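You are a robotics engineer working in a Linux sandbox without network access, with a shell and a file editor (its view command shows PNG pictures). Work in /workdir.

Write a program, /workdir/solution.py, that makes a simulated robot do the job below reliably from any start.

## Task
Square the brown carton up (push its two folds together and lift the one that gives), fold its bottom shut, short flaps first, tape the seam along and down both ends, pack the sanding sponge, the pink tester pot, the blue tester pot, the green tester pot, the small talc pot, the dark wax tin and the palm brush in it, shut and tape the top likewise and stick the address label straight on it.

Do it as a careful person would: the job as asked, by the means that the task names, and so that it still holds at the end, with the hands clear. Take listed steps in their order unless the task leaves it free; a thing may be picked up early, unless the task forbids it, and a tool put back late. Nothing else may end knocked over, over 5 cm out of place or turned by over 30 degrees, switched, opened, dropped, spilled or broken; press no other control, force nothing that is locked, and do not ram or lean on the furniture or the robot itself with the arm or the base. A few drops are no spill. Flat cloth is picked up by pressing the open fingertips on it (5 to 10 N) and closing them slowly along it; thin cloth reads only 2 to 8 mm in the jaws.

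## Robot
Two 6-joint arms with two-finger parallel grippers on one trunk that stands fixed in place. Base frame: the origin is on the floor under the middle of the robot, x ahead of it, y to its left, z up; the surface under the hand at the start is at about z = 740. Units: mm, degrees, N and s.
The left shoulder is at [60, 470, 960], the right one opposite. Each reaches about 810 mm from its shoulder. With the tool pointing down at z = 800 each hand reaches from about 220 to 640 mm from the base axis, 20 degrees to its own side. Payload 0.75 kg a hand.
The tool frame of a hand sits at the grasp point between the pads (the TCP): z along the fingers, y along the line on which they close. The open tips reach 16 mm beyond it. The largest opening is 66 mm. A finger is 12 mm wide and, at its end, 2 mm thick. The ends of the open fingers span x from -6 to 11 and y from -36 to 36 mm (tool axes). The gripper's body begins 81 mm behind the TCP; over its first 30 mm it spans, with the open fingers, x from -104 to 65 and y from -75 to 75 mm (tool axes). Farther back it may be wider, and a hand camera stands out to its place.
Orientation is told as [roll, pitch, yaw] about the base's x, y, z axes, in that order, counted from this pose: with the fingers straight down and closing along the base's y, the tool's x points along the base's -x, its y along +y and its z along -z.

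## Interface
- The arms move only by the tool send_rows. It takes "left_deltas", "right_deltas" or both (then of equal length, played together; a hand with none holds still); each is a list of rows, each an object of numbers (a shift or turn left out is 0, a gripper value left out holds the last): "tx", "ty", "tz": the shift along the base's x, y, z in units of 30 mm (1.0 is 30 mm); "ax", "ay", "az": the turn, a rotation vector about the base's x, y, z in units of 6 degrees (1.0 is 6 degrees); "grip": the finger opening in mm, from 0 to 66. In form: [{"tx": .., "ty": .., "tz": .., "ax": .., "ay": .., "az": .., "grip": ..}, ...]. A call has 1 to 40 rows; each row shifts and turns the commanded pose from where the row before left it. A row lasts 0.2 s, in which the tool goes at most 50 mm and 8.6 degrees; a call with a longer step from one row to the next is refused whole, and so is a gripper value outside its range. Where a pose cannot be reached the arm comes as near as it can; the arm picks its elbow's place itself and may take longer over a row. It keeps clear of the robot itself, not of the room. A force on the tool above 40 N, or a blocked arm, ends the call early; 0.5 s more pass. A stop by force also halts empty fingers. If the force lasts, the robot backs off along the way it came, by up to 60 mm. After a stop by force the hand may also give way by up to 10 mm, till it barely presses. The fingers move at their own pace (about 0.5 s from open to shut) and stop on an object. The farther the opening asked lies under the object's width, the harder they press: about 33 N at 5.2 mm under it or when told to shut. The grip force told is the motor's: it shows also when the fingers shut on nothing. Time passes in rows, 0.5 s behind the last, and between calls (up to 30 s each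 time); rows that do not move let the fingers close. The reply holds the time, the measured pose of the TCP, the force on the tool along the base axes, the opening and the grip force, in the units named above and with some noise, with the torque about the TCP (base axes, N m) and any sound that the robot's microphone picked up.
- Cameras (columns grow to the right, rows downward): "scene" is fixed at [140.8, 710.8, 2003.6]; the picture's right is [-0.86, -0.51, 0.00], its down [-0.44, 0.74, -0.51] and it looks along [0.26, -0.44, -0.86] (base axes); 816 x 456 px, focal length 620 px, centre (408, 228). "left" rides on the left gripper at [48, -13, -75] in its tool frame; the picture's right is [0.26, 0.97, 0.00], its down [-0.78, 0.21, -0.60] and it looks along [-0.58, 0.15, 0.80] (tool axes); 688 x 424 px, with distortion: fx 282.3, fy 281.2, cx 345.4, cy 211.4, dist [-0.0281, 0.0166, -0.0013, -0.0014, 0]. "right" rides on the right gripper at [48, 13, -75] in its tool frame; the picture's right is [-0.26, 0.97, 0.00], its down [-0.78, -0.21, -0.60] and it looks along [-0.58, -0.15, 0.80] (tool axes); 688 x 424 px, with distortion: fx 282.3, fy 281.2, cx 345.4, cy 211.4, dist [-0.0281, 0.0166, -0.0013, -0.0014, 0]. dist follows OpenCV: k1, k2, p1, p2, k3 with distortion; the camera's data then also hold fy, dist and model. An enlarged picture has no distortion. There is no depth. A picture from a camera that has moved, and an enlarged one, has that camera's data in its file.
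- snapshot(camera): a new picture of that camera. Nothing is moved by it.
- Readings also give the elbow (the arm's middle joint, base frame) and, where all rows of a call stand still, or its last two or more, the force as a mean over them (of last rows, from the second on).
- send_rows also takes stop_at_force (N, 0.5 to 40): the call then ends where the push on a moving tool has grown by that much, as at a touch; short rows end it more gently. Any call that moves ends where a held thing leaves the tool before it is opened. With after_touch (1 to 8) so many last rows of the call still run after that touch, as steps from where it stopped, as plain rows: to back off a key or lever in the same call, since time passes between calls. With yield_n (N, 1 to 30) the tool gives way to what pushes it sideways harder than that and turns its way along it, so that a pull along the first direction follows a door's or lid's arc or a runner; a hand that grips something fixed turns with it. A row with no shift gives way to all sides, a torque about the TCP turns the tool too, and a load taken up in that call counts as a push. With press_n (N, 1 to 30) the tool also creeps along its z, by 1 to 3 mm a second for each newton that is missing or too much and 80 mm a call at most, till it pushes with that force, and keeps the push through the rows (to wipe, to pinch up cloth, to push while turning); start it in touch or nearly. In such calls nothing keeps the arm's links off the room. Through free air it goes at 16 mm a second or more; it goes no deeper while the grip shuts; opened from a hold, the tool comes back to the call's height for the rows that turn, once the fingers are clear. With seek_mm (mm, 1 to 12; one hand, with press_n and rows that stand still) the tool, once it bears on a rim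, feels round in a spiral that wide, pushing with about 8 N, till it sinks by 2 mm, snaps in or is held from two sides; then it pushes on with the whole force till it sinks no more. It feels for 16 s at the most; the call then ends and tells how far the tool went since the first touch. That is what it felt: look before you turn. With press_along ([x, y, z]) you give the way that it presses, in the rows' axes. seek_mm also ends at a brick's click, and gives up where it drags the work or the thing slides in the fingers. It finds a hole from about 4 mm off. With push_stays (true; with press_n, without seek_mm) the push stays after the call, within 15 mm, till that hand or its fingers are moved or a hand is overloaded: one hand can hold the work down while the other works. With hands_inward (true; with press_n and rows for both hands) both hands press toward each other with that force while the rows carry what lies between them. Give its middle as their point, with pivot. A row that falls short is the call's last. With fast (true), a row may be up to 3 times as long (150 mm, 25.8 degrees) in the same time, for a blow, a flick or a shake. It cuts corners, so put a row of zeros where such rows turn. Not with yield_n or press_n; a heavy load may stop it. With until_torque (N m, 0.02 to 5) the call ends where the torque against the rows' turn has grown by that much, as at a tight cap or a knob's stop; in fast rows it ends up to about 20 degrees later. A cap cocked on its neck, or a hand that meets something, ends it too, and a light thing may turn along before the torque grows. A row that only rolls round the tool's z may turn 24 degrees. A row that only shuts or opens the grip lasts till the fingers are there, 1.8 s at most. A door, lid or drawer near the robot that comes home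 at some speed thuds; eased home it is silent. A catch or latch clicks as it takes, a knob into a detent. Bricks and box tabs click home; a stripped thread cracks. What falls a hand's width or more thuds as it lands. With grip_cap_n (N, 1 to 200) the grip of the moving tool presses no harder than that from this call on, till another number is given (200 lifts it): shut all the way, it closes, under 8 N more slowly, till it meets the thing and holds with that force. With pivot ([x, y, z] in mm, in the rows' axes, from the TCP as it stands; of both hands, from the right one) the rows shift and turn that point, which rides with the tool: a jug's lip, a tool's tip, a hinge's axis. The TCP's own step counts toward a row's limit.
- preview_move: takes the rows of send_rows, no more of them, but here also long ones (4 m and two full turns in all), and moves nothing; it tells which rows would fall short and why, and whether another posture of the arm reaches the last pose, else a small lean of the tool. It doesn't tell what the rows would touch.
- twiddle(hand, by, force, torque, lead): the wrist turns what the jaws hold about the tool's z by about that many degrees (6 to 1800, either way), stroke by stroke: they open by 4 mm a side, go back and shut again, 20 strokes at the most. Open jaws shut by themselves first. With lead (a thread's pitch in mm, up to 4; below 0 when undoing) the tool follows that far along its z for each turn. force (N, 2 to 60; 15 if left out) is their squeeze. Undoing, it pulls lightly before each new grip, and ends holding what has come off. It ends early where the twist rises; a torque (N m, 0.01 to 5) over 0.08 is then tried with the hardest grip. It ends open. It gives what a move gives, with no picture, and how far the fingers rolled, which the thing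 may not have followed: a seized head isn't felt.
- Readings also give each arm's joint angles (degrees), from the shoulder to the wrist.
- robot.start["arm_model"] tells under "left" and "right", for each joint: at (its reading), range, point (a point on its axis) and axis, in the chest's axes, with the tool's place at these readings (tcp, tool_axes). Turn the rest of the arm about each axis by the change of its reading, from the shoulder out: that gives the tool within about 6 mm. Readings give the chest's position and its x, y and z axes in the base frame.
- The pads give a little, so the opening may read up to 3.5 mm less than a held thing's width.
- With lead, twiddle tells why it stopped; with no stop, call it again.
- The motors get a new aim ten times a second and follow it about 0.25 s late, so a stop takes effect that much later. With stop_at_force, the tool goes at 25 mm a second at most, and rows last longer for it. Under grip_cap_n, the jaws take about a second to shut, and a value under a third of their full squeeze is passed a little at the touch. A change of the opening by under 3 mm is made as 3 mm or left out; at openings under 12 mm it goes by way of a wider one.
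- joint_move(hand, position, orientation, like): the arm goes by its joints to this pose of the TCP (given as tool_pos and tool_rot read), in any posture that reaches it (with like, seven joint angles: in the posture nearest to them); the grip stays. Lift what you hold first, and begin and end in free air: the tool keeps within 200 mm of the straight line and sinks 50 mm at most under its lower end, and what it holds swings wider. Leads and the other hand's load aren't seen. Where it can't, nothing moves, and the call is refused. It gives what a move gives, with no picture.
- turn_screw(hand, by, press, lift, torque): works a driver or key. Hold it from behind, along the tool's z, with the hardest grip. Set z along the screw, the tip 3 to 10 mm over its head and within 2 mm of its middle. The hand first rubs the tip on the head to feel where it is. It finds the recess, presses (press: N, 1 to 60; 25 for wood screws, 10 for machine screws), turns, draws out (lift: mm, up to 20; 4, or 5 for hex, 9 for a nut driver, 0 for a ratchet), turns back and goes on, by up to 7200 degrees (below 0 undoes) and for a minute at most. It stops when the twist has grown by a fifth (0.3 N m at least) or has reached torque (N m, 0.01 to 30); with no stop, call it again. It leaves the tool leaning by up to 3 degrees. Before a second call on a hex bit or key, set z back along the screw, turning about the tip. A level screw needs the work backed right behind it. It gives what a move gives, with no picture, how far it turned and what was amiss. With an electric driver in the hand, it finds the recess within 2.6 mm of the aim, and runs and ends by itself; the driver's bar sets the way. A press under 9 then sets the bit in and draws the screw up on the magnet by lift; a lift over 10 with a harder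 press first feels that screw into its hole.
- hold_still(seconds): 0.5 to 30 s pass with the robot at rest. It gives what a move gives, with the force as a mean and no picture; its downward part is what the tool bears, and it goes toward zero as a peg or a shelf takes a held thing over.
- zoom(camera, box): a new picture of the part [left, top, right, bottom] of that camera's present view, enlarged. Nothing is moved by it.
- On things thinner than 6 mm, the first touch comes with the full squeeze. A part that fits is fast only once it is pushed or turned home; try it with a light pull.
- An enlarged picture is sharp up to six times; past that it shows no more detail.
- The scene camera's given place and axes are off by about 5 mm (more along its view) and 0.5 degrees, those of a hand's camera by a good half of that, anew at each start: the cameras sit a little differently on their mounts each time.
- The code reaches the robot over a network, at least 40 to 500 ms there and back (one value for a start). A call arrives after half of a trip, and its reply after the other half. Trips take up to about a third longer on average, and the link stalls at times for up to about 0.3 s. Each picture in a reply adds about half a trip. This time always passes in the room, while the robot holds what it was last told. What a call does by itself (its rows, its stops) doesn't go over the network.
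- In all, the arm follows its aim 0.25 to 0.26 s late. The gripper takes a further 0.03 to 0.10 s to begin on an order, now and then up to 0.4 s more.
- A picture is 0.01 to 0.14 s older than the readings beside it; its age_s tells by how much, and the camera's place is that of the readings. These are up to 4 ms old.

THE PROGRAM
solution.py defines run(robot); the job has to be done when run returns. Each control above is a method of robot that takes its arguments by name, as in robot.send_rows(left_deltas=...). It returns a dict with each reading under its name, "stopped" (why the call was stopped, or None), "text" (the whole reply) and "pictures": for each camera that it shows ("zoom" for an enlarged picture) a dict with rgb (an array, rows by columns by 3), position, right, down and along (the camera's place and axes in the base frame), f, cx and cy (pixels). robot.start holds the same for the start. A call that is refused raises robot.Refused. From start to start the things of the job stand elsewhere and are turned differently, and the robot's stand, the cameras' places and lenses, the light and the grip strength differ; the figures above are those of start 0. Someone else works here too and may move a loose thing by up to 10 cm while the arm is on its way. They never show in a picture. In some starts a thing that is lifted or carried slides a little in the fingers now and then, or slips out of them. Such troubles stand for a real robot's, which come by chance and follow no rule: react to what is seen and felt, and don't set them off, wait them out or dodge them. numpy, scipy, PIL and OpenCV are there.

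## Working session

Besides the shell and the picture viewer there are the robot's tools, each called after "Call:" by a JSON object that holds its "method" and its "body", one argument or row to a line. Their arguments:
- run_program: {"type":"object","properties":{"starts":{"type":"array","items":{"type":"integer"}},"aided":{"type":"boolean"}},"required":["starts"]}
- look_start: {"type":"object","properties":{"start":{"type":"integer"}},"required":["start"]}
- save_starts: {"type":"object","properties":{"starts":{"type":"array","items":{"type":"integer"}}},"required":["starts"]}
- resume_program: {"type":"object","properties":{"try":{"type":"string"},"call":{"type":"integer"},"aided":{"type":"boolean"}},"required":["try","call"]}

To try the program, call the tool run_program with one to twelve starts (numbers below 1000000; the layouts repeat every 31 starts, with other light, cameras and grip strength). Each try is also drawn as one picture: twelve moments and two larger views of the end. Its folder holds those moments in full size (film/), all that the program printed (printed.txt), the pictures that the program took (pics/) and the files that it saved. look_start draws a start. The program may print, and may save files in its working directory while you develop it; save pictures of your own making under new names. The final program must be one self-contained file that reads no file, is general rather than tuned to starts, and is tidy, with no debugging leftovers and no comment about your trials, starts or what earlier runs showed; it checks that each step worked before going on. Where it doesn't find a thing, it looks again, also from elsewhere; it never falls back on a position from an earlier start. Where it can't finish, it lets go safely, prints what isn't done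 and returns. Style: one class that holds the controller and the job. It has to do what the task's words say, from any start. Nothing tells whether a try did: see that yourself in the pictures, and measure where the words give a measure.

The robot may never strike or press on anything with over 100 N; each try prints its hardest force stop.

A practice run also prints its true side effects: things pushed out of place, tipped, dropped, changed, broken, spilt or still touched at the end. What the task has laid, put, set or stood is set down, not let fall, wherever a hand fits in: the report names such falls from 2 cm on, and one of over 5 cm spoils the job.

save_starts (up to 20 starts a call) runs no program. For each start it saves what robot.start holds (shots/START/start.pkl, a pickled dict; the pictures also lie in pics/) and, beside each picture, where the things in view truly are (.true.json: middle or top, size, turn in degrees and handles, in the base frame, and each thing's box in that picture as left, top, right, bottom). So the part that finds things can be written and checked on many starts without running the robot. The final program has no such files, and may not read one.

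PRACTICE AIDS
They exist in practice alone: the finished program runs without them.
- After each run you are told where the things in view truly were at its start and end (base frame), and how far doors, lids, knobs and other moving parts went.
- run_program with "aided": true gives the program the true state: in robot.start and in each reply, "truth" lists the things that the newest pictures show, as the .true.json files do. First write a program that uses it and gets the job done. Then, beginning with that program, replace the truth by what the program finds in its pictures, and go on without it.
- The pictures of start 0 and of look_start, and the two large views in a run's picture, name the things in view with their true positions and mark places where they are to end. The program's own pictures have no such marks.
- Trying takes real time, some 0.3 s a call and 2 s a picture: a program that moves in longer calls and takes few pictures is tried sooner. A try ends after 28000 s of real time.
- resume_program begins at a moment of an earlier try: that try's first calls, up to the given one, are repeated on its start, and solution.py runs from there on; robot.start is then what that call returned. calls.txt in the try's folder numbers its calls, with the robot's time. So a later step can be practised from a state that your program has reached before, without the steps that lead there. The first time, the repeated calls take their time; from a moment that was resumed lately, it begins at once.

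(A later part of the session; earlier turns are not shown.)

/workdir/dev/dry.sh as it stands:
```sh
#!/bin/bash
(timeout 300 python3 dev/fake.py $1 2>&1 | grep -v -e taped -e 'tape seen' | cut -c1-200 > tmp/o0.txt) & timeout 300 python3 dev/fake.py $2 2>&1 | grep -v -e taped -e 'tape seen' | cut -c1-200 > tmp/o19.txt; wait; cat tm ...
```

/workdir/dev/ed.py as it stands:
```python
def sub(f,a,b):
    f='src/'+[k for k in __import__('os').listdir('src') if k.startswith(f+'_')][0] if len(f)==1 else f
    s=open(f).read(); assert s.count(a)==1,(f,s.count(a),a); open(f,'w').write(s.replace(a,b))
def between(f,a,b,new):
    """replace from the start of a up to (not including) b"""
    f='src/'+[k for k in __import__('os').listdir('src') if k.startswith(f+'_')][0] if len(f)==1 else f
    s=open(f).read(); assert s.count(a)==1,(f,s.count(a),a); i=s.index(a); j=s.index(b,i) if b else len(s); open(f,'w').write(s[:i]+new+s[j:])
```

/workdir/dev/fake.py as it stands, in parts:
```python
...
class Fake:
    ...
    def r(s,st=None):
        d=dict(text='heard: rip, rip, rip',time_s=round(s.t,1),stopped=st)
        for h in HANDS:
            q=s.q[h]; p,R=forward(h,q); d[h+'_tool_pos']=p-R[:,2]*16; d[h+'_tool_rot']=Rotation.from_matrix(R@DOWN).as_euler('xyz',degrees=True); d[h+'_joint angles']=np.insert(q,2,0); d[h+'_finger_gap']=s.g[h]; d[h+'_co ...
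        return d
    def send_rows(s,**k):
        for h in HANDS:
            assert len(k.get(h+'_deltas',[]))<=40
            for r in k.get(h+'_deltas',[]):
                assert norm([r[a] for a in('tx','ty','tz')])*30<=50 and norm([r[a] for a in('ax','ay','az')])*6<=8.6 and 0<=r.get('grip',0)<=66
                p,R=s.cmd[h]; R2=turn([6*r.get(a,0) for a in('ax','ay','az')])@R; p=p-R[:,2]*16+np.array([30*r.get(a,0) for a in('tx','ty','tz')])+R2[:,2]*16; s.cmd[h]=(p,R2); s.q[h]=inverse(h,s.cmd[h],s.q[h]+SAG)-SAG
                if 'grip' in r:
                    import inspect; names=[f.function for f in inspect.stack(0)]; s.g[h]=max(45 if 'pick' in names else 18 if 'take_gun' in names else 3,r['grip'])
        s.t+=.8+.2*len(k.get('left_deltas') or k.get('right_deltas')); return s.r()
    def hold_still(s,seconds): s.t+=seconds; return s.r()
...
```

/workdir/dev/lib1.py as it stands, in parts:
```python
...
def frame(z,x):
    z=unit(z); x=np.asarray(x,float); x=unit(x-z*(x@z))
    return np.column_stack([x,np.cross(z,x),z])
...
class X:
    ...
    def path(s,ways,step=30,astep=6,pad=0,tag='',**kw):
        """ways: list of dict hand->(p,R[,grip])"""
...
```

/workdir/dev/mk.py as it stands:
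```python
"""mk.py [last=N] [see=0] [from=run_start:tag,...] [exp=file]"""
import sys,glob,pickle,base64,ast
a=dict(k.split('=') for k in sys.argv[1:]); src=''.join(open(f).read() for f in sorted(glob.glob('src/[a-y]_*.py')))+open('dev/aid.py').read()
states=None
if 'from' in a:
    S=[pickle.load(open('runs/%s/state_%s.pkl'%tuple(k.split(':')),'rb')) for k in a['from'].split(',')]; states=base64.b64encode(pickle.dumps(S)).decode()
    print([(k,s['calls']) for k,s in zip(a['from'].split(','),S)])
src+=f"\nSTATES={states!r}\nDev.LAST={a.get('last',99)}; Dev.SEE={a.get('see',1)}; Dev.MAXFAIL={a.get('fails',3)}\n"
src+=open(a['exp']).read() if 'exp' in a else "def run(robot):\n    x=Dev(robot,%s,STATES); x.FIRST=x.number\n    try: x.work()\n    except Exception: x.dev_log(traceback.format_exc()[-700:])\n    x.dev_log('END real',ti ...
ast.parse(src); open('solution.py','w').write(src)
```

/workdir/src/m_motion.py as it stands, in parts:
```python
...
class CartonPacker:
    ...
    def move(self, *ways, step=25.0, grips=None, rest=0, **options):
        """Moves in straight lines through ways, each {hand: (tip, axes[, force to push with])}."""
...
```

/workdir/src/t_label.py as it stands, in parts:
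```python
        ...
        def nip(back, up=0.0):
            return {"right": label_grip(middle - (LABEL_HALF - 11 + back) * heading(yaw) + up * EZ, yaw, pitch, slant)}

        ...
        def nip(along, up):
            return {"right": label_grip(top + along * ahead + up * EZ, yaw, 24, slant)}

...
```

```bash
cd /workdir && cat src/q_tape.py src/r_turn.py src/t_label.py src/u_job.py; cat dev/aid.py
```

```text
    # ---- Taping ----

    def on_gun(self, roller, frame):
        """The right hand's pose that puts the gun it holds there."""
        return roller + frame @ self.gun_hold[0], frame @ self.gun_hold[1]

    def hold_gun(self, hold):
        self.gun_hold = place, frame = hold
        self.lever["right"] = -frame.T @ place
        self.load["right"] = (GUN_WEIGHT[0], frame.T @ (GUN_WEIGHT[1] - place))
        self.carried["right"] = [gun_balls(hold)]

    def take_gun(self):
        """Takes the gun by its handle, as near to the roll as the fingers go."""
        for _ in range(3):
            grasp = self.on_gun(self.gun.place, about_z(self.gun.yaw))
            self.swing({"right": shifted(backed(grasp, 70), 70 * EZ)}, {"right": 46})
            seen = fit_gun([self.view("right"), self.view("scene", grasp[0], 200)], self.blocks["roll"][0], self.gun.yaw)
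            self.dev_found('tape gun', seen)
            if seen.score > 0.35 and norm(seen.place - self.gun.place) < 25:
                self.note_gun(seen)
                break
            self.find_gun(self.blocks["roll"][0])
        grasp = self.on_gun(self.gun.place, about_z(self.gun.yaw))
        along = heading(self.gun.yaw)
        self.move({"right": backed(grasp, 60)})
        self.settle("right")
        self.move({"right": shifted(grasp, 8 * EZ - 3 * along)}, step=12)
        self.settle("right")
        self.move({"right": shifted(grasp, EZ)}, step=4)
        self.grip(right=0)
        self.dev_rep('gun', 'right')
        if not 10 < self.gap("right") < 26:
            raise Mishap("the hand has missed the gun's handle")
        self.gun_rest, self.set_down = self.planned("right"), self.return_gun
        self.hold_gun(GUN_HOLD)
        del self.blocks["roll"], self.blocks["gun"]
        self.move({"right": shifted(self.gun_rest, 30 * EZ)}, {"right": shifted(self.gun_rest, 150 * EZ - 30 * EY)}, step=15)

    def return_gun(self):
        self.set_down = None
        if self.gap("right") > 8:
            self.swing({"right": shifted(self.gun_rest, 150 * EZ - 30 * EY)})
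            self.move({"right": shifted(self.gun_rest, 35 * EZ)})
            self.settle("right")
            self.move({"right": shifted(self.gun_rest, 2 * EZ)}, step=4)
        self.lever["right"], self.load["right"], self.carried["right"], self.gun_hold = np.zeros(3), None, [], GUN_HOLD
        self.move({"right": self.planned("right")}, rest=2)
        self.grip(right=46)
        self.move({"right": backed(self.planned("right"), 70)}, step=12)
        self.shift(right=100 * EZ)
        self.note_gun(self.gun)

    def gauge_gun(self):
        """Measures how the gun sits in the hand."""
        (tip, tool), (place, frame) = self.pose("right"), self.gun_hold
        views = [self.view(hand) for hand in HANDS] + [self.view("scene", tip, 200)]

        def hold(p):
            return place + p[:3], turn(p[3:]) @ frame

        def stage(p):
            body = tool @ hold(p)[1].T
            return [Sight(view, gun_solids(tip - body @ hold(p)[0], body), brownness) for view in views]

        values, shares = fit(stage, np.zeros(6), [3, 1, 3, 1.5, 6, 1.5], (14, 10, 6, 3, 3))
        self.dev_gauge(views, values, shares)
        self.hold_gun(hold(values))
        self.dev_gun('gauged')

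    def tape(self):
        """Runs the gun up the far end, along the seam and down the near end; tells whether the strip is whole."""
        top, (u, v) = self.carton.rim + 3.5 * EZ, level_axes(self.carton.yaw)
        wall, depth = CORNER[0] + ROLLER, 60.0

        def at(along, up, lean, inward=0.0, down=0.0, aside=0.0):
            return {"right": (*self.on_gun(top + along * u + aside * v + up * EZ, gun_axes(-u, lean)), inward * u - down * EZ)}

        self.swing(at(wall + 36, 20, 8, aside=-60))
        self.move(at(wall + 30, -40, 4))
        self.settle("right")
        self.gauge_gun()
        self.move(at(wall + 16, -52, 4), step=10)
        self.settle("right")
        self.sounds.clear()
        self.move(at(wall, -52, 4), at(wall, -52, 4, -7), step=5, rest=2)
        face = wall - self.bear("right", 16)
        self.dev_gun('press')
        self.move(at(face, -12, 4, -7), at(face, 0, 4, -5), at(face, 12, 4, -2), at(face - 3, 24, 4), at(face - 20, 27, 4), step=5)
        self.settle("right")
        caught = "rip" in self.sounds
        self.dev_gun('above')
        self.move(at(wall - 20, 18, 4, 0, 2), at(wall - 20, ROLLER, 4, -1, 8), step=4, rest=1)
        self.dev_gun('landed')
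        self.move(at(wall - 28, ROLLER, 5, -1, 16), at(50, ROLLER, 10, -1, 16), step=8, rest=2)
        self.dev_gun('50')
        steady = (top + 60 * v + 10 * u, tilted(-u, v, 20, 35, 1))
        self.move({"left": self.planned("left")})
        self.shift(left=25 * EZ)
        self.move({"left": shifted(steady, 20 * EZ - 30 * u)}, grips={"left": 0})
        self.move({"left": shifted(steady, 20 * EZ)}, {"left": steady}, {"left": (*steady, -22 * EZ)}, step=6, rest=2)
        self.move(at(0, ROLLER, 20, -1, 13), at(-95, ROLLER, 48, -1, 12), step=8, rest=2)
        self.dev_gun('-95')
        self.move(at(-116, ROLLER, 49, -1, 9), at(-126, ROLLER + 2, 49), at(-wall - 4, ROLLER, 50), step=5)
        self.settle("right")
        self.dev_gun('past')
        self.move(at(-wall - 4, -12, 52), step=4)
        self.settle("right", tries=1)
        self.move(at(-wall, -12, 54, 7), step=4, rest=1)
        face = self.bear("right", 24) - wall
        self.dev_gun('below')
        self.move(at(face, -depth, 54, 7), step=5, rest=2)
        tip, tool = self.pose("right")
        depth += np.clip((tip + tool @ self.lever["right"] - top)[2] + depth, 0, 12)
        self.move(at(face, -depth, 54, 7), step=5, rest=1)
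        face += self.bear("right", 10)
        self.dev_gun('down')
        whole = caught and "snap" not in self.sounds and self.sounds.count("rip") >= 6
        for out, lean in ((0, 48), (0, 43), (3, 38), (5, 33), (8, 28)):
            if "snap" not in self.sounds:
                self.move(at(face - out, -depth, lean, 4), step=5, rest=2)
                self.dev_log(' cut', lean)
        self.move(at(-wall - 35, -depth + 10, 38), step=8)
        whole = whole and "snap" in self.sounds
        self.move(at(-wall - 35, 45, 25), step=12)
        self.dev_gun('off')
        self.move({"left": self.planned("left")})
        self.shift(left=100 * EZ + 120 * v)
        self.move(at(-60, 60, 10, aside=-60))
        return whole

    def seal(self):
        """Shuts the long flaps and tapes them."""
        if min(self.carton.folds[:2]) < 55:
            self.tuck_short_flaps()
        self.shut_long_flaps()
        self.take_gun()
        whole = self.tape()
        self.return_gun()
        self.dev_log('taped', whole, self.sounds)
        views = self.find_carton(*({"folds": np.array([90, 90, *longs], float)} for longs in ((50, 50), (50, 90), (90, 50))))
        self.dev_log('tape seen', tape_seen(views, self.carton))
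        if not whole or min(self.carton.folds[2:]) < 70:
            raise Mishap("the tape has not taken")

    # ---- Turning over ----

    def turn_over(self):
        """Takes two opposite corners between the open fingers, rolls the carton over and sets it on its bottom."""
        spot, last = self.work_spot(UPRIGHT), -80.0
        high, down = at_height(spot, 950), at_height(spot, TABLE + 78)
        rim, yaw = self.approach(lambda rim, yaw: shifted_way(corner_pinch(rim - 74.5 * EZ, yaw - bearing(CORNER), 0, 35, off=65), 30 * EZ), 50)
        low, first = rim - 74.5 * EZ, yaw - bearing(CORNER)
        self.move(corner_pinch(low, first, 0, 25, off=45))
        self.settle(*HANDS)
        self.move(corner_pinch(low, first, 0, 25), corner_pinch(low, first, 0, 25, 14), step=6, rest=2)
        self.grip(12, left=40, right=40)
        self.dev_rep('pinched')
        self.set_down = self.lower_carton
        self.move(corner_pinch(low + 25 * EZ, first, 0, 25, 14), step=10)
        self.move(corner_pinch(high, last, 0, 0, 14), step=10)
        self.dev_see('up')
        for roll in (60, 120, 180):
            self.move(corner_pinch(high, last, roll, 0, 14), step=15)
        self.dev_see('180')
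        self.move(corner_pinch(high - 60 * EZ, last, 180, 25, 14), corner_pinch(down + 15 * EZ, last, 180, 32, 14), step=10)
        self.move(corner_pinch(down - 10 * EZ, last, 180, 32, 12), step=4)
        self.set_down = None
        self.dev_see('down')
        self.move(corner_pinch(down - 10 * EZ, last, 180, 32), grips=dict.fromkeys(HANDS, 54), grip_cap_n=200)
        self.move(corner_pinch(down, last, 180, 32, off=40), shifted_way(corner_pinch(down, last, 180, 45, off=75), 120 * EZ), step=15)
        self.expect(Carton(spot, last - bearing(CORNER), 90.0, np.zeros(4)))
        self.find_carton({"rim": at_height(spot, INVERTED), "yaw": last + bearing(CORNER), "folds": np.full(4, 90.0)})
        if self.carton.rim[2] != UPRIGHT:
            raise Mishap("the carton is not on its bottom")

    # ---- Labelling ----

    def label_plan(self):
        """The pitch and slant at which to nip the label, and the yaw along the seam at which to lay it."""
        def worth(pitch, slant, yaw):
            ahead, along = heading(self.label.yaw), heading(yaw)
            peeling = [label_grip(self.label.place - back * ahead + up * EZ, self.label.yaw, pitch, slant) for back, up in ((66, 0), (120, 70))]
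            laying = [label_grip(self.carton.rim - back * along + up * EZ, yaw, 24, slant) for back, up in ((60, 18), (45, 80), (110, 40))]
            return min(25, self.ease("right", peeling, 1, ("goods", "feeder", "arm")) + 10,
                       self.ease("right", laying, 1, ("goods", "carton", "arm"))) - abs(slant) / 8 - pitch / 3

        plan = max(product((25, 32, 39, 46), range(-45, 46, 5), (self.carton.yaw, self.carton.yaw + 180)), key=lambda plan: worth(*plan))
        self.dev_log('label plan', plan, worth(*plan))
        return plan

    def peel_label(self, pitch, slant):
        """Takes the label by the end that overhangs its feeder and draws it off."""
        middle, yaw, _ = self.label

        def nip(back, up=0.0):
            return {"right": label_grip(middle - (LABEL_HALF - 11 + back) * heading(yaw) + up * EZ, yaw, pitch, slant)}

        self.swing(nip(45, 60), {"right": 30}, posture=1)
        self.move(nip(28), step=15)
        self.settle("right")
        self.dev_see('before', middle, 120)
        self.move(nip(0), step=6)
        self.settle("right", tries=1)
        self.grip(right=0)
        self.dev_see('held', middle, 120)
        self.move(nip(35, 18), nip(75, 70), step=5)
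        self.move(nip(75, 140), step=12)
        self.dev_see('peeled', middle + [-100, 0, 80], 170)

    def stick_label(self):
        """Lays the label, free end first, along the seam, lets go and dabs it down."""
        self.find_label(self.label.place)
        pitch, slant, yaw = self.label_plan()
        self.peel_label(pitch, slant)
        ahead, across = level_axes(yaw)
        top = self.carton.rim + 3.5 * EZ - 0.5 * abs(slant) * ahead

        def nip(along, up):
            return {"right": label_grip(top + along * ahead + up * EZ, yaw, 24, slant)}

        def dab(along, aside=0.0, up=0.0, force=0.0):
            tip = top + along * ahead + aside * across + up * EZ
            return {"left": (tip, reaching("left", tip, 42), -force * EZ)}

        self.swing(nip(-30, 130), posture=1)
        self.move(nip(-30, 75), step=15)
        self.settle("right")
        self.move(nip(-32, 50), nip(-38, 30), nip(-43, 14), step=6)
        self.dev_see('laid', top, 170)
        self.swing(dab(35, 0, 60), {"left": 0})
        self.move(dab(35), dab(35, force=10), step=6, rest=2)
        self.dev_see('pressed', top, 170)
        self.grip(right=12)
        self.move(nip(-75, 12), step=4)
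        self.move(nip(-110, 80))
        self.park("right")
        dabs = [(5, 0), (-22, 0), (-48, 0), (-45, 26), (0, 26), (48, 26), (48, -26), (0, -26), (-45, -26)]
        self.move(dab(35), dab(35, 0, 20), step=8)
        for place in dabs:
            self.move(dab(*place, 20), dab(*place), dab(*place, 0, 8), dab(*place), dab(*place, 20), step=8)
        self.shift(left=100 * EZ)
        self.dev_see('done', top, 170)
        self.dev_label(self.find_carton())

    # ---- The job ----

    def let_go(self):
        """Sets down what the hands hold, opens them and draws them back."""
        for hand in HANDS:
            self.goal[hand], self.force[hand] = self.angles(hand), np.zeros(3)
        for ease_off in (lambda: self.set_down and self.set_down(),
                         lambda: self.grip(**{hand: min(self.gap(hand) + 24, 66) for hand in HANDS}),
                         lambda: self.move({hand: backed(self.planned(hand), 45) for hand in HANDS}, step=10),
                         lambda: self.shift(**{hand: max(1040 - self.planned(hand)[0][2], 0) * EZ for hand in HANDS})):
            with suppress(Mishap, self.robot.Refused):
                ease_off()

    def persist(self, step):
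        """Tries a step up to three times; tells whether it came off."""
        for attempt in range(3):
            try:
                if attempt and self.bench is not None:
                    self.find_carton({"folds": np.zeros(4)})
                step()
                return True
            except (Mishap, self.robot.Refused) as mishap:
                print("Trouble:", mishap)
                self.dev_see('trouble')
                self.let_go()
        return False

    def work(self):
        steps = [("find the things", self.survey), ("square the carton up", self.square_up), ("stand it bottom up", self.stand),
                 ("crease the bottom's short flaps", self.crease_short_flaps), ("shut and tape the bottom", self.seal),
                 ("turn the carton over", self.turn_over), ("spread the top's flaps", self.spread_flaps),
                 *((f"pack the {name}", partial(self.pack, name)) for name in GOODS), ("make room for the flaps", self.gather),
                 ("shut and tape the top", self.seal), ("stick the label on", self.stick_label)]
        for number, (_, step) in enumerate(steps):
            if self.dev_skip(number, _): continue
            if not self.persist(step):
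                print("Not done:", "; ".join(what for what, _ in steps[number:]))
                break
        with suppress(Mishap, self.robot.Refused):
            self.park(*HANDS)


def run(robot):
    CartonPacker(robot).work()

import pickle,time
np.set_printoptions(precision=1,suppress=True,linewidth=200)
cs=cos_sin
def watchdog(sec=900):
    import threading,os,sys
    def die(): print('WATCHDOG'); sys.stdout.flush(); os._exit(3)
    t=threading.Timer(sec,die); t.daemon=True; t.start()
def truebox(T):
    """box frame from truth parts: centre, R=[U,V(top),N], theta, flap angles"""
    th=90.
    for k,g in (('left',0),('right',0),('back',1)):
        t=T.get(f'brown carton {k} wall')
        if t: th=180-t['now'] if g else t['now']
    c,s=cs(th); e=np.array([c,0,s]); V=EY; m=e*85
    W={'front':(np.zeros(3),EZ),'back':(e*170,-EZ),'left':(-120*EX+m,np.array([s,0,-c])),'right':(120*EX+m,-np.array([s,0,-c]))}
    A=[];B=[];fl={}
    for k,(p,n) in W.items():
        t=T.get('brown carton' if k=='front' else f'brown carton {k} wall')
        if t: A.append(p-n*1.8-m); B.append(t['centre'])
        for e2,sg in (('bottom',-1),('top',1)):
            t=T.get(f'brown carton {k} {e2} flap')
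            if t:
                h=p+V*sg*(55.5 if k in('front','back') else 52); a,b=cs(t['now']); d=V*sg*a+n*b; o=V*sg*b-n*a
                A+=[h+d*42.5+o*1.8-m,h-m]; B+=[t['centre'],t['pivot']]; fl[k[0]+e2[0]]=t['now']
    if len(A)<3: return None
    A=np.array(A);B=np.array(B,float)
    R=Rotation.align_vectors(B-B.mean(0),A-A.mean(0))[0].as_matrix(); p=B.mean(0)-R@A.mean(0)
    return p,R,th,fl,np.abs(A@R.T+p-B).max()

import base64,io,traceback
LOG=open('log.txt','w'); TRACE=open('trace.txt','w'); _print=print
def print(*a,**k): _print(*a,**k) if 'file' in k else _print(*[str(b)[:40] for b in a])
def pack_view(v): return (cv2.imencode('.jpg',v.rgb.clip(0,255).astype(np.uint8)[...,::-1],[1,93,cv2.IMWRITE_JPEG_SAMPLING_FACTOR,cv2.IMWRITE_JPEG_SAMPLING_FACTOR_444])[1].tobytes(),*v[1:])
class Dev(CartonPacker):
    SEE=True; CAP=1e9; fails=0; FIRST=0; LAST=99; BASE=0
    def __init__(s,robot,sec=3000,states=None):
        watchdog(sec); s.truth={}; s.fresh={}; s.note(robot.start); s.calls=0; s.t0=time.time(); s.nv=0; s.off=np.zeros(3); s.npic=0
        def wrapped(k,f):
            def g(**a):
                s.calls+=1; r=f(**a)
                if k in('snapshot','zoom'): s.note(r); s.npic+=1
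                for l in r.get('text','').split('\n'):
                    if l.startswith('heard'): s.dev_log('  ~',l)
                if k=='send_rows': s.trace(r,a)
                if r.get('stopped') and 'stop_at_force' not in a: s.dev_log('  !! stopped',r['stopped'][:150])
                return r
            return g
        for k in('snapshot','zoom','send_rows','hold_still'): setattr(robot,k,wrapped(k,getattr(robot,k)))
        if states:
            st=min(pickle.loads(base64.b64decode(states)),key=lambda st:abs(st['T']-robot.start['time_s']))
            s.__dict__.update(st); s.robot=robot; s.t0=time.time(); s.npic=0
            s.overview=Shot('scene',View(np.zeros((456,816,3),np.float32),*st['overview']),None)
            s.carton=Carton(*s.carton); s.gun,s.label,s.leaflet=(Found(*k) for k in (s.gun,s.label,s.leaflet)); s.goods={k:Found(*v) for k,v in s.goods.items()}
        else: super().__init__(robot); s.number=0
    def dev_mark(s,tag):
        if s.bench is None: return
        st={k:v for k,v in s.__dict__.items() if k not in('robot','fresh')}; st['set_down']=None
        st.update(overview=tuple(s.overview.view[1:]),reading={k:v for k,v in s.reading.items() if k not in('pictures','truth')},T=s.reading['time_s'],
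                  carton=tuple(s.carton),gun=tuple(s.gun),label=tuple(s.label),leaflet=tuple(s.leaflet),goods={k:tuple(v) for k,v in s.goods.items()})
        pickle.dump(st,open(f'state_{tag}.pkl','wb'))
    def dev_skip(s,number,what):
        if number<s.FIRST or number>s.LAST: return True
        s.number=number; s.dev_log(f'=== {number} {what}: call {s.calls} real {time.time()-s.t0:.0f} cpu {time.process_time():.0f}'); s.dev_mark(number); return False
    def push_folds(s): s.dev_log('--- push: call',s.calls); s.dev_mark(f'{s.number}p'); super().push_folds()
    def persist(s,step):
        if s.reading['time_s']>s.CAP: return False
        return super().persist(step)
    def take_gun(s): s.dev_log('--- gun: call',s.calls); s.dev_mark(f'{s.number}g'); super().take_gun()
    def let_go(s): s.dev_log('!! LET GO',traceback.format_exc().strip().split('\n')[-1][:150],[f.name for f in traceback.extract_tb(__import__('sys').exc_info()[2])][1:]); super().let_go(); s.fails+=1; assert s.fails<s.MAXFAIL,'too many troubles'
    def dev_log(s,*a): print('%4.0f'%s.reading['time_s'],*[round(k,2) if isinstance(k,float) else k for k in a],file=LOG,flush=True)
    def note(s,r): s.fresh={t['name']:t for t in r.get('truth',[])}; s.truth.update(s.fresh); s.recent=(getattr(s,'recent',[])+[s.fresh])[-3:]
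    def trace(s,r,a):
        who=[f for f in traceback.extract_stack()[:-2] if f.name not in('send','follow','move','glide','persist','work','run','shift')][-2:]
        t=f"{s.calls} {r['time_s']:.0f} "+'/'.join(f.name[:14] for f in who)+f":{who[-1].lineno} n{len(a.get('left_deltas') or a.get('right_deltas'))}"
        for h in HANDS:
            if h+'_deltas' in a:
                q=s.read_angles(h,r)+s.errors[h][6:]; p=forward(h,q)[0]
                t+=f" | {h[0]} {p.round()} e{(p-s.planned(h)[0]).round()} F{np.round(r[h+'_contact_force'])} g{r[h+'_finger_gap']:.0f}"
        print(t.replace('.','').replace('  ',' ').replace('[ ','['),r['stopped'][:60] if r['stopped'] else '',file=TRACE,flush=True)
    def dev_label(s,views):
        s.keep('label',views,got=tuple(s.carton),guesses=[]); t=s.truth.get('address label'); c=truebox(s.truth)
        if t and c: s.dev_log(' label on top',((t['centre']-c[0])@c[1]).round(),'yaw',wrap(t['yaw']-bearing(c[1][:,0]),90),'tilt',t.get('tilt'))
    def rows_for(s,steps,*rest):
        for h in steps[0]:
            m=min(steps,key=lambda e:margin(e[h][0]))[h][0]
            if margin(m)<0: s.dev_log('  !! limit',h,m,[f.name for f in traceback.extract_stack()[-6:-2]])
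        return super().rows_for(steps,*rest)
    def dev_route(s,room,route,start,wanted):
        if room<-8:
            worst=min(((d-w,n) for a,b in zip([start]+route,route) for share in np.linspace(.1,1,10) for (n,d),w in zip(s.clearances({h:a[h]+(b[h]-a[h])*share for h in a}).items(),wanted)))
            s.dev_log('  !! route',*worst,list(start),[f.name for f in traceback.extract_stack()[-5:-2]])
    def boxtext(s,T):
        b=truebox(T)
        if b is None: return 'no box'
        p,R,th,fl,e=b; k=np.argmax(np.abs(R[2]))
        return f"{(p+s.off).round()} yaw {bearing(R[:,0]):.0f} {'UVN'[k]}{'+-'[int(R[2,k]<0)]} tilt {np.degrees(np.arccos(min(1,abs(R[2,k])))):.0f} th {th:.0f} "+' '.join(f'{k}{v:.0f}' for k,v in fl.items() if abs(v)>2.5)
    def dev_see(s,tag,P=None,half=260):
        if not s.SEE: return
        s.shoot('scene',s.carton.rim if P is None and s.carton else np.array([400,0,800.]) if P is None else P,half); s.dev_log(f' >> {tag} p{s.npic}',s.boxtext(s.fresh))
    def keep(s,tag,views,**more):
        s.nv+=1; pickle.dump(dict(views=[pack_view(v) for v in views],truth={k:v for r in s.recent for k,v in r.items()},off=s.off,**more),open(f'v{s.nv:03d}_{tag}.pkl','wb'))
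    def dev_carton(s,tag,views,guesses,c,share):
        s.keep(tag,views,guesses=[tuple(g) for g in guesses],got=tuple(c)); T={k:v for r in s.recent for k,v in r.items()}
        s.dev_log(f' {tag} v{s.nv} {c.rim[:2].round()} {c.yaw:.0f} sk {c.skew:.0f}',c.folds.round() if c.rim[2]>741 else '',f'sh {share:.2f} |',s.boxtext(T))
    def dev_calibration(s,shots,values,shares):
        b=truebox(s.truth); pickle.dump([(k.camera,pack_view(k.view),k.angles) for k in shots],open('cal.pkl','wb'))
        if b: s.off=at_height(values[:3]-b[0],0)
        s.dev_log('cal',values[:3],'off',s.off[:2],'L',values[15:21],'R',values[27:],''.join(str(min(9,int(k*10))) for k in shares))
    def dev_found(s,what,f):
        t=s.truth.get({'tape gun':'red tape gun','label':'address label'}.get(what,what)); p=f.place+(about_z(f.yaw)@[-141,50,0] if what=='tape gun' else 0)
        s.dev_log(f' {what} {f.place[:2].round()} {f.yaw:.0f} sc {f.score:.2f}',*(['err',(p-t['centre']-s.off)[:2].round(),t['yaw'] if what not in GOODS or 'spon' in what else ''] if t else []))
    def dev_rep(s,tag,*hs):
        s.dev_log(' .',tag,*[f"{h[0]} {s.pose(h)[0].round()} err {(s.pose(h)[0]-s.planned(h)[0]).round()} F {np.round(s.reading[h+'_contact_force'])} gap {s.gap(h)}" for h in hs or HANDS])
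    def dev_gauge(s,views,values,shares): s.keep('gauge',views,pose=s.pose('right')); s.dev_log(' gauge',values,shares)
    def dev_gun(s,tag):
        top=s.carton.rim+3.5*EZ; B=about_z(s.carton.yaw); tip,R=s.pose('right'); G=R@s.gun_hold[1].T; P=tip+R@s.lever['right']; tp,Rp=s.planned('right'); Pp=tp+Rp@s.lever['right']; t={}
        if s.SEE and tag in('gauged','50','below','down','off'): s.shoot('scene',top,230); t=s.fresh.get('red tape gun',{})
        s.dev_log(f' {tag} roller',((P-top)@B).round(),'err',((P-Pp)@B).round(),'F',(s.reading['right_contact_force']@B).round(),*([f'p{s.npic} c',(G.T@(t['centre']+s.off-P)-[-141,50,-2]).round(),'tilt',round(t['tilt']-np.degrees(np.arccos(G[2,2]))),s.boxtext(s.fresh)] if t else []))
    def dev_contents(s):
        if not s.SEE: return
        s.shoot('scene',s.carton.rim,200); u,v=level_axes(s.carton.yaw); c=s.carton.rim-s.off
        s.dev_log(f'  in p{s.npic}:',*[f"{k.split()[0]}({(t['centre']-c)@u:.0f},{(t['centre']-c)@v:.0f},{t['centre'][2]:.0f} t{t['tilt']}"+(f" y{t['yaw']}" if 'sponge' in k else '')+')' for k,t in s.truth.items() if k in GOODS and k not in s.goods])
```

```bash
cd /workdir && python3 - <<'E'
s=open('dev/fake.py').read()
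s=s.replace("        s.t+=.8+.2*len(k.get('left_deltas') or k.get('right_deltas')); return s.r()","        s.t+=.8+.2*len(k.get('left_deltas') or k.get('right_deltas')); r=s.r()\n        import inspect\n        if any(f.function=='tape' and 'out' in f.frame.f_locals for f in inspect.stack(0)): r['text']='heard: snap'\n        return r")
open('dev/fake.py','w').write(s)
E
python3 dev/mk.py sec=2600 fails=5; time dev/dry.sh 6 19
```

```text
 113 relocate palm brush [396. 178. 783.] [343.  229.2 783. ] 37.28380738371489
 195 tilt 48 4.4434084392896125
 326 taping spot 370 -70 -35 35.661799200777786
 8
1020 label plan (39, 25, 140.0) 8.875
1036   !! limit right [  21.3  -37.1  158.7  108.9  -43.3 -187.8] ['persist', 'stick_label', 'peel_label', 'move']
1038   !! limit right [  21.2  -34.7  155.9  101.6  -44.7 -182.5] ['persist', 'stick_label', 'swing', 'glide']
END 1125.8 calls 485 pics 131 cpu 8.505487562
 107 relocate sanding sponge [485. 250. 765.] [403.  465.2 765. ] 38.84832899522731
 132 relocate pink tester pot [224. 267. 784.] [319.  525.2 784. ] 34.80712917159519
 156 relocate green tester pot [542. -66. 784.] [451.  285.2 784. ] 28.27414681594709
 182 relocate dark wax tin [324. 304. 766.] [247.  477.2 766. ] 28.566240617940643
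 266 tilt 52 -29.542706720115348
 276   !! limit right [ 32.2  53.   30.2  49.6 128.2  43.2] ['persist', 'persist', 'stand', 'move']
 282   !! limit right [ 32.2  52.8  31.4  49.  127.6  42.3] ['persist', 'stand', 'lower_carton', 'move']
 388 taping spot 390 -50 -30 37.46118482093381
 778 relocate small talc pot [223. 360. 784.] [403.  477.2 784. ] 38.84620
 962 taping spot 420 -90 -40 4.561935979545865
1114 label plan (46, -15, -40.0) 2.4324207117297565
END 1218.8 calls 532 pics 135 cpu 9.178752363
real	0m9.280s
user	0m17.557s
sys	0m0.228s
```

```bash
cd /workdir && cat src/s_pack.py; cat dev/lg.sh; cat dev/mk.py; nproc
```

```text
    # ---- Packing ----

    def spread_flaps(self):
        """Bends all four flaps of the upright carton outward to a funnel."""
        spot = self.carry_by_short_flaps()
        u, v = level_axes(-90.0)

        def both(fold, radius=50.0):
            return {hand: short_flap_grip(spot, -90, hand, fold, -20, radius) for hand in HANDS}

        def push(fold, off=4.0, lift=0.0):
            return {hand: (on_flap(spot - SIDE[hand] * HALF_WIDTH * v + lift * EZ, -SIDE[hand] * v, fold, 62, off),
                           tilted(SIDE[hand] * u, v, 35, 0, -1)) for hand in HANDS}

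        self.move(both(-25), both(-50), step=10, rest=15)
        self.move(both(-24), step=10)
        self.grip(left=30, right=30)
        self.move(both(-24, 120), step=20)
        self.swing(push(0, 12, 70), dict.fromkeys(HANDS, 0))
        self.move(push(0, 12), step=15)
        self.settle(*HANDS)
        self.move(push(15), push(35), push(55), step=8, rest=15)
        self.move(push(35), push(15), push(10, 4, 90), step=15)
        self.expect(folds=np.full(4, -20.0))
        self.find_carton()

    def grasp_for(self, name, leans):
        """The left hand's best pose on one of the goods, with a lean among the given ones, and how easy it is."""
        good, found = GOODS[name], self.goods[name]

        def rated(turned, lean):
            tip = found.place - BITE * EZ + heading(turned) * (SPONGE_OFFSET if good.hue is None else 0)
            frame = tilted(heading(turned), heading(turned + 90), lean, 0, 1)
            fingers = tip + np.outer([-38, 38], frame[:, 1])
            room = min(self.room_at(fingers, name).min(), block_distance(fingers, self.blocks["carton"]).min() + 4)
            ease = self.ease("left", [backed((tip + 40 * EZ, frame), 60), (tip, frame)], 0, ("goods", "carton", "arm"))
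            body = self.clearance({"left": postures("left", (tip, frame))[0]}, "goods", "arm")
            return 0.5 * min(ease, 50) + 2 * min(room, 20) - 0.5 * abs(lean - leans[0]) + 3 * min(ease - 20, body, 0), ease, (tip, frame)

        turns = (found.yaw, found.yaw + 180) if good.hue is None else range(0, 360, 15)
        return max((rated(turned, lean) for turned in turns for lean in leans), key=lambda rating: rating[0])[1:]

    def pick(self, name, leans):
        """Lifts one of the goods with the left hand; gives its foot as seen from the fingertips."""
        good = GOODS[name]
        for _ in range(3):
            _, grasp = self.grasp_for(name, leans)
            self.swing({"left": backed(shifted(grasp, 40 * EZ), 40)}, {"left": 66})
            self.move({"left": shifted(grasp, 42 * EZ)})
            seen = spot_good(name, [self.view("left")], self.goods[name].place, 60, self.may_hold_goods)
            self.dev_found(name, seen)
            if norm(seen.place - self.goods[name].place) < 22 and seen.score > 0.2:
                break
            self.shift(left=50 * EZ)
            self.find_good(name)
        else:
            raise Mishap(f"the {name} is not where it seems to be")
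        if good.banded:
            across, off = grasp[1][:, 1], seen.place - self.goods[name].place
            off = off if grasp[1][2, 2] < -0.85 else across * (off @ across)
            grasp, self.goods[name] = shifted(grasp, off), self.goods[name]._replace(place=self.goods[name].place + off)
        self.move({"left": shifted(grasp, 27 * EZ)})
        self.settle("left")
        self.move({"left": grasp}, step=10)
        self.settle("left", tries=1)
        self.grip(18, left=0)
        tip, tool = self.pose("left")
        hold = tool.T @ (at_height(self.goods[name].place, TABLE) - tip) * [1, 0, 1]
        self.carried["left"] = [np.array([[*(hold + tool.T @ EZ * good.height / 2), 54.0 if good.hue is None else 36.0]])]
        self.set_down = lambda: self.put_down(name, grasp)
        self.shift(left=110 * EZ)
        self.dev_rep(name, 'left')
        self.check_held(name)
        return hold

    def check_held(self, name):
        if self.gap("left") < 0.55 * GOODS[name].width:
            self.carried["left"], self.set_down = [], None
            self.find_good(name)
            raise Mishap(f"the {name} is not in the hand")

    def put_down(self, name, grasp):
        """Stands what the left hand holds on the bench, with the hand at this pose."""
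        self.set_down = None
        self.swing({"left": shifted(grasp, 90 * EZ)})
        self.move({"left": shifted(grasp, 14 * EZ)}, step=15)
        self.settle("left")
        self.move({"left": shifted(grasp, -2 * EZ)}, step=4, rest=1)
        self.grip(left=GOODS[name].width + 10)
        self.carried["left"] = []
        self.move({"left": shifted(grasp, 35 * EZ)}, {"left": backed(shifted(grasp, 60 * EZ), 40)}, step=12)

    def relocate(self, name):
        """Moves one of the goods to a free place that the left hand reaches well."""
        self.pick(name, (10, -10, 25, -25, 38, -38, 50, -50))
        found, (tip, frame) = self.goods[name], shifted(self.planned("left"), -110 * EZ)
        places = np.array([(x, y, found.place[2]) for x in np.arange(max(self.bench[0, 0] + 45, 235), self.bench[1, 0] - 75, 12)
                           for y in np.arange(self.bench[1, 1] - 500, self.bench[1, 1] - 25, 12)])
        options = []
        for spin in range(0, 360, 30):
            parts = discs(name, Found(places, found.yaw + spin, 0))
            room = np.min([np.minimum(self.room_at(middles, name), 3 * (self.out_of_the_way(middles) - radius) + 20 + radius) - radius
                           for middles, radius in parts], axis=0)
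            worth = np.minimum(room, 34) - 0.05 * np.abs(np.linalg.norm((places - SHOULDER["left"])[:, :2], axis=1) - 340)
            for k in np.argsort(-worth)[:40:5]:
                pose = (places[k] + about_z(spin) @ (tip - found.place), about_z(spin) @ frame)
                fingers = pose[0] + np.outer([-1, 1], pose[1][:, 1]) * (GOODS[name].width / 2 + 10)
                ease = self.ease("left", [shifted(pose, 90 * EZ), pose], 0, ("goods", "arm"))
                options.append((worth[k] + 0.1 * min(ease, 50) + 3 * min(ease - 20, 0) + 2 * min(self.room_at(fingers, name).min() - 15, 0),
                                Found(places[k], found.yaw + spin, found.score), pose))
        _, self.goods[name], pose = max(options, key=lambda option: option[0])
        self.dev_log('relocate', name, found.place, self.goods[name].place, _)
        self.put_down(name, pose)

    def pack(self, name):
        good = GOODS[name]
        leans = good.lean + np.array([0, -10, 10])
        if self.grasp_for(name, leans)[0] < 14:
            self.relocate(name)
        hold = self.pick(name, leans)
        self.find_carton(hands=("right",))
        rim, yaw = self.carton[:2]
        u, v = level_axes(yaw)
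        camera, across = level_axes(yaw + good.camera)
        inward = across * (-1 if (good.place[0] * u + good.place[1] * v) @ across > 0 else 1)
        frame = tilted(camera, inward, good.lean, good.tilt, 1)

        def at(place, height):
            foot = at_height(rim + place[0] * u + place[1] * v, FLOOR + good.width / 2 * cos_sin(good.tilt)[1] + height)
            return {"left": (foot - frame @ hold, frame)}

        homeward = unit(at_height(SHOULDER["left"] - rim, 0))
        above = {"left": (at_height(at(good.entry, 110)["left"][0], 1000), turn(np.cross(EZ, homeward) * 15) @ frame)}
        self.swing(above)
        self.check_held(name)
        self.move(at(good.entry, 110), at(good.entry, 60), step=18)
        self.settle("left", tries=1)
        self.move(at(good.entry, 7), step=10)
        self.move(at(good.place, 6), at(good.place, 1), step=6)
        self.dev_rep('placed', 'left')
        self.grip(left=good.width + 8)
        self.carried["left"], self.set_down = [], None
        del self.goods[name]
        self.move({"left": backed(at(good.place, 4)["left"], 30)}, step=8)
        self.move(at(good.entry, 110), above, step=18)
        self.dev_contents()

    def gather(self):
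        """Pushes the tall goods together in the carton's middle with the open fingers."""
        self.find_carton(hands=("right",))
        u, v = level_axes(self.carton.yaw)

        def at(along, z, lean):
            return {"left": (at_height(self.carton.rim + along * u, z), tilted(u, v, lean, 0, -1))}

        self.swing(at(-10, 990, -15), {"left": 58})
        self.move(at(-30, 890, 0), at(-80, 825, 24), step=18)
        self.settle("left", tries=1)
        self.move(at(-84, 768, 26), at(-46, 768, 8), at(-56, 775, 12), step=7)
        self.move(at(-45, 830, 5), at(-30, 890, 0), at(-10, 990, -15), step=18)
        self.dev_contents()
        self.find_carton()
#!/bin/bash
# lg.sh run start [from-step]
awk -v s="=== ${3:-0} " 'index($0,s){p=1} p' runs/$1_start$2/log.txt | grep -v '~ heard: rip' | grep -E '^ *[0-9]+ ' | sed -e 's/the commanded pose is now.*\[/[/; s/<run_path>.Mishap://; s/(the readings are.*//; s/\.\]/]/g; s/\. / /g; s/  */ /g; s/\[ /[/g' | cut -c1-190
"""mk.py [last=N] [see=0] [from=run_start:tag,...] [exp=file]"""
import sys,glob,pickle,base64,ast
a=dict(k.split('=') for k in sys.argv[1:]); src=''.join(open(f).read() for f in sorted(glob.glob('src/[a-y]_*.py')))+open('dev/aid.py').read()
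states=None
if 'from' in a:
    S=[pickle.load(open('runs/%s/state_%s.pkl'%tuple(k.split(':')),'rb')) for k in a['from'].split(',')]; states=base64.b64encode(pickle.dumps(S)).decode()
    print([(k,s['calls']) for k,s in zip(a['from'].split(','),S)])
src+=f"\nSTATES={states!r}\nDev.LAST={a.get('last',99)}; Dev.SEE={a.get('see',1)}; Dev.MAXFAIL={a.get('fails',3)}\n"
src+=open(a['exp']).read() if 'exp' in a else "def run(robot):\n    x=Dev(robot,%s,STATES); x.FIRST=x.number\n    try: x.work()\n    except Exception: x.dev_log(traceback.format_exc()[-700:])\n    x.dev_log('END real',time.time()-x.t0)\n"%a.get('sec',3600)
ast.parse(src); open('solution.py','w').write(src)
2
```

```bash
cd /workdir && python3 - <<'E'
import sys; sys.path.insert(0,'dev')
from ed import *
sub('t',"for back, up in ((66, 0), (120, 70))]","for back, up in ((66, 0), (120, 70), (120, 120))]")
sub('t',"self.move(nip(75, 140), step=12)","self.move(nip(75, 120), step=12)")
E
python3 dev/mk.py sec=2400 fails=4; time dev/dry.sh 6 19
```

```text
 113 relocate palm brush [396. 178. 783.] [343.  229.2 783. ] 37.28380738371489
 195 tilt 48 4.4434084392896125
 326 taping spot 370 -70 -35 35.661799200777786
 8
1020 label plan (39, -15, -40.0) 8.574122748519926
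END 1122.0 calls 484 pics 131 cpu 8.257976482
 107 relocate sanding sponge [485. 250. 765.] [403.  465.2 765. ] 38.84832899522731
 132 relocate pink tester pot [224. 267. 784.] [319.  525.2 784. ] 34.80712917159519
 156 relocate green tester pot [542. -66. 784.] [451.  285.2 784. ] 28.27414681594709
 182 relocate dark wax tin [324. 304. 766.] [247.  477.2 766. ] 28.566240617940643
 266 tilt 52 -29.542706720115348
 276   !! limit right [ 32.2  53.   30.2  49.6 128.2  43.2] ['persist', 'persist', 'stand', 'move']
 282   !! limit right [ 32.2  52.8  31.4  49.  127.6  42.3] ['persist', 'stand', 'lower_carton', 'move']
 388 taping spot 390 -50 -30 37.46118482093381
 778 relocate small talc pot [223. 360. 784.] [403.  477.2 784. ] 38.84620
 962 taping spot 420 -90 -40 4.561935979545865
1114 label plan (46, -15, -40.0) 2.4324207117297565
END 1218.4 calls 532 pics 135 cpu 8.92427133
real	0m9.029s
user	0m17.054s
sys	0m0.218s
```

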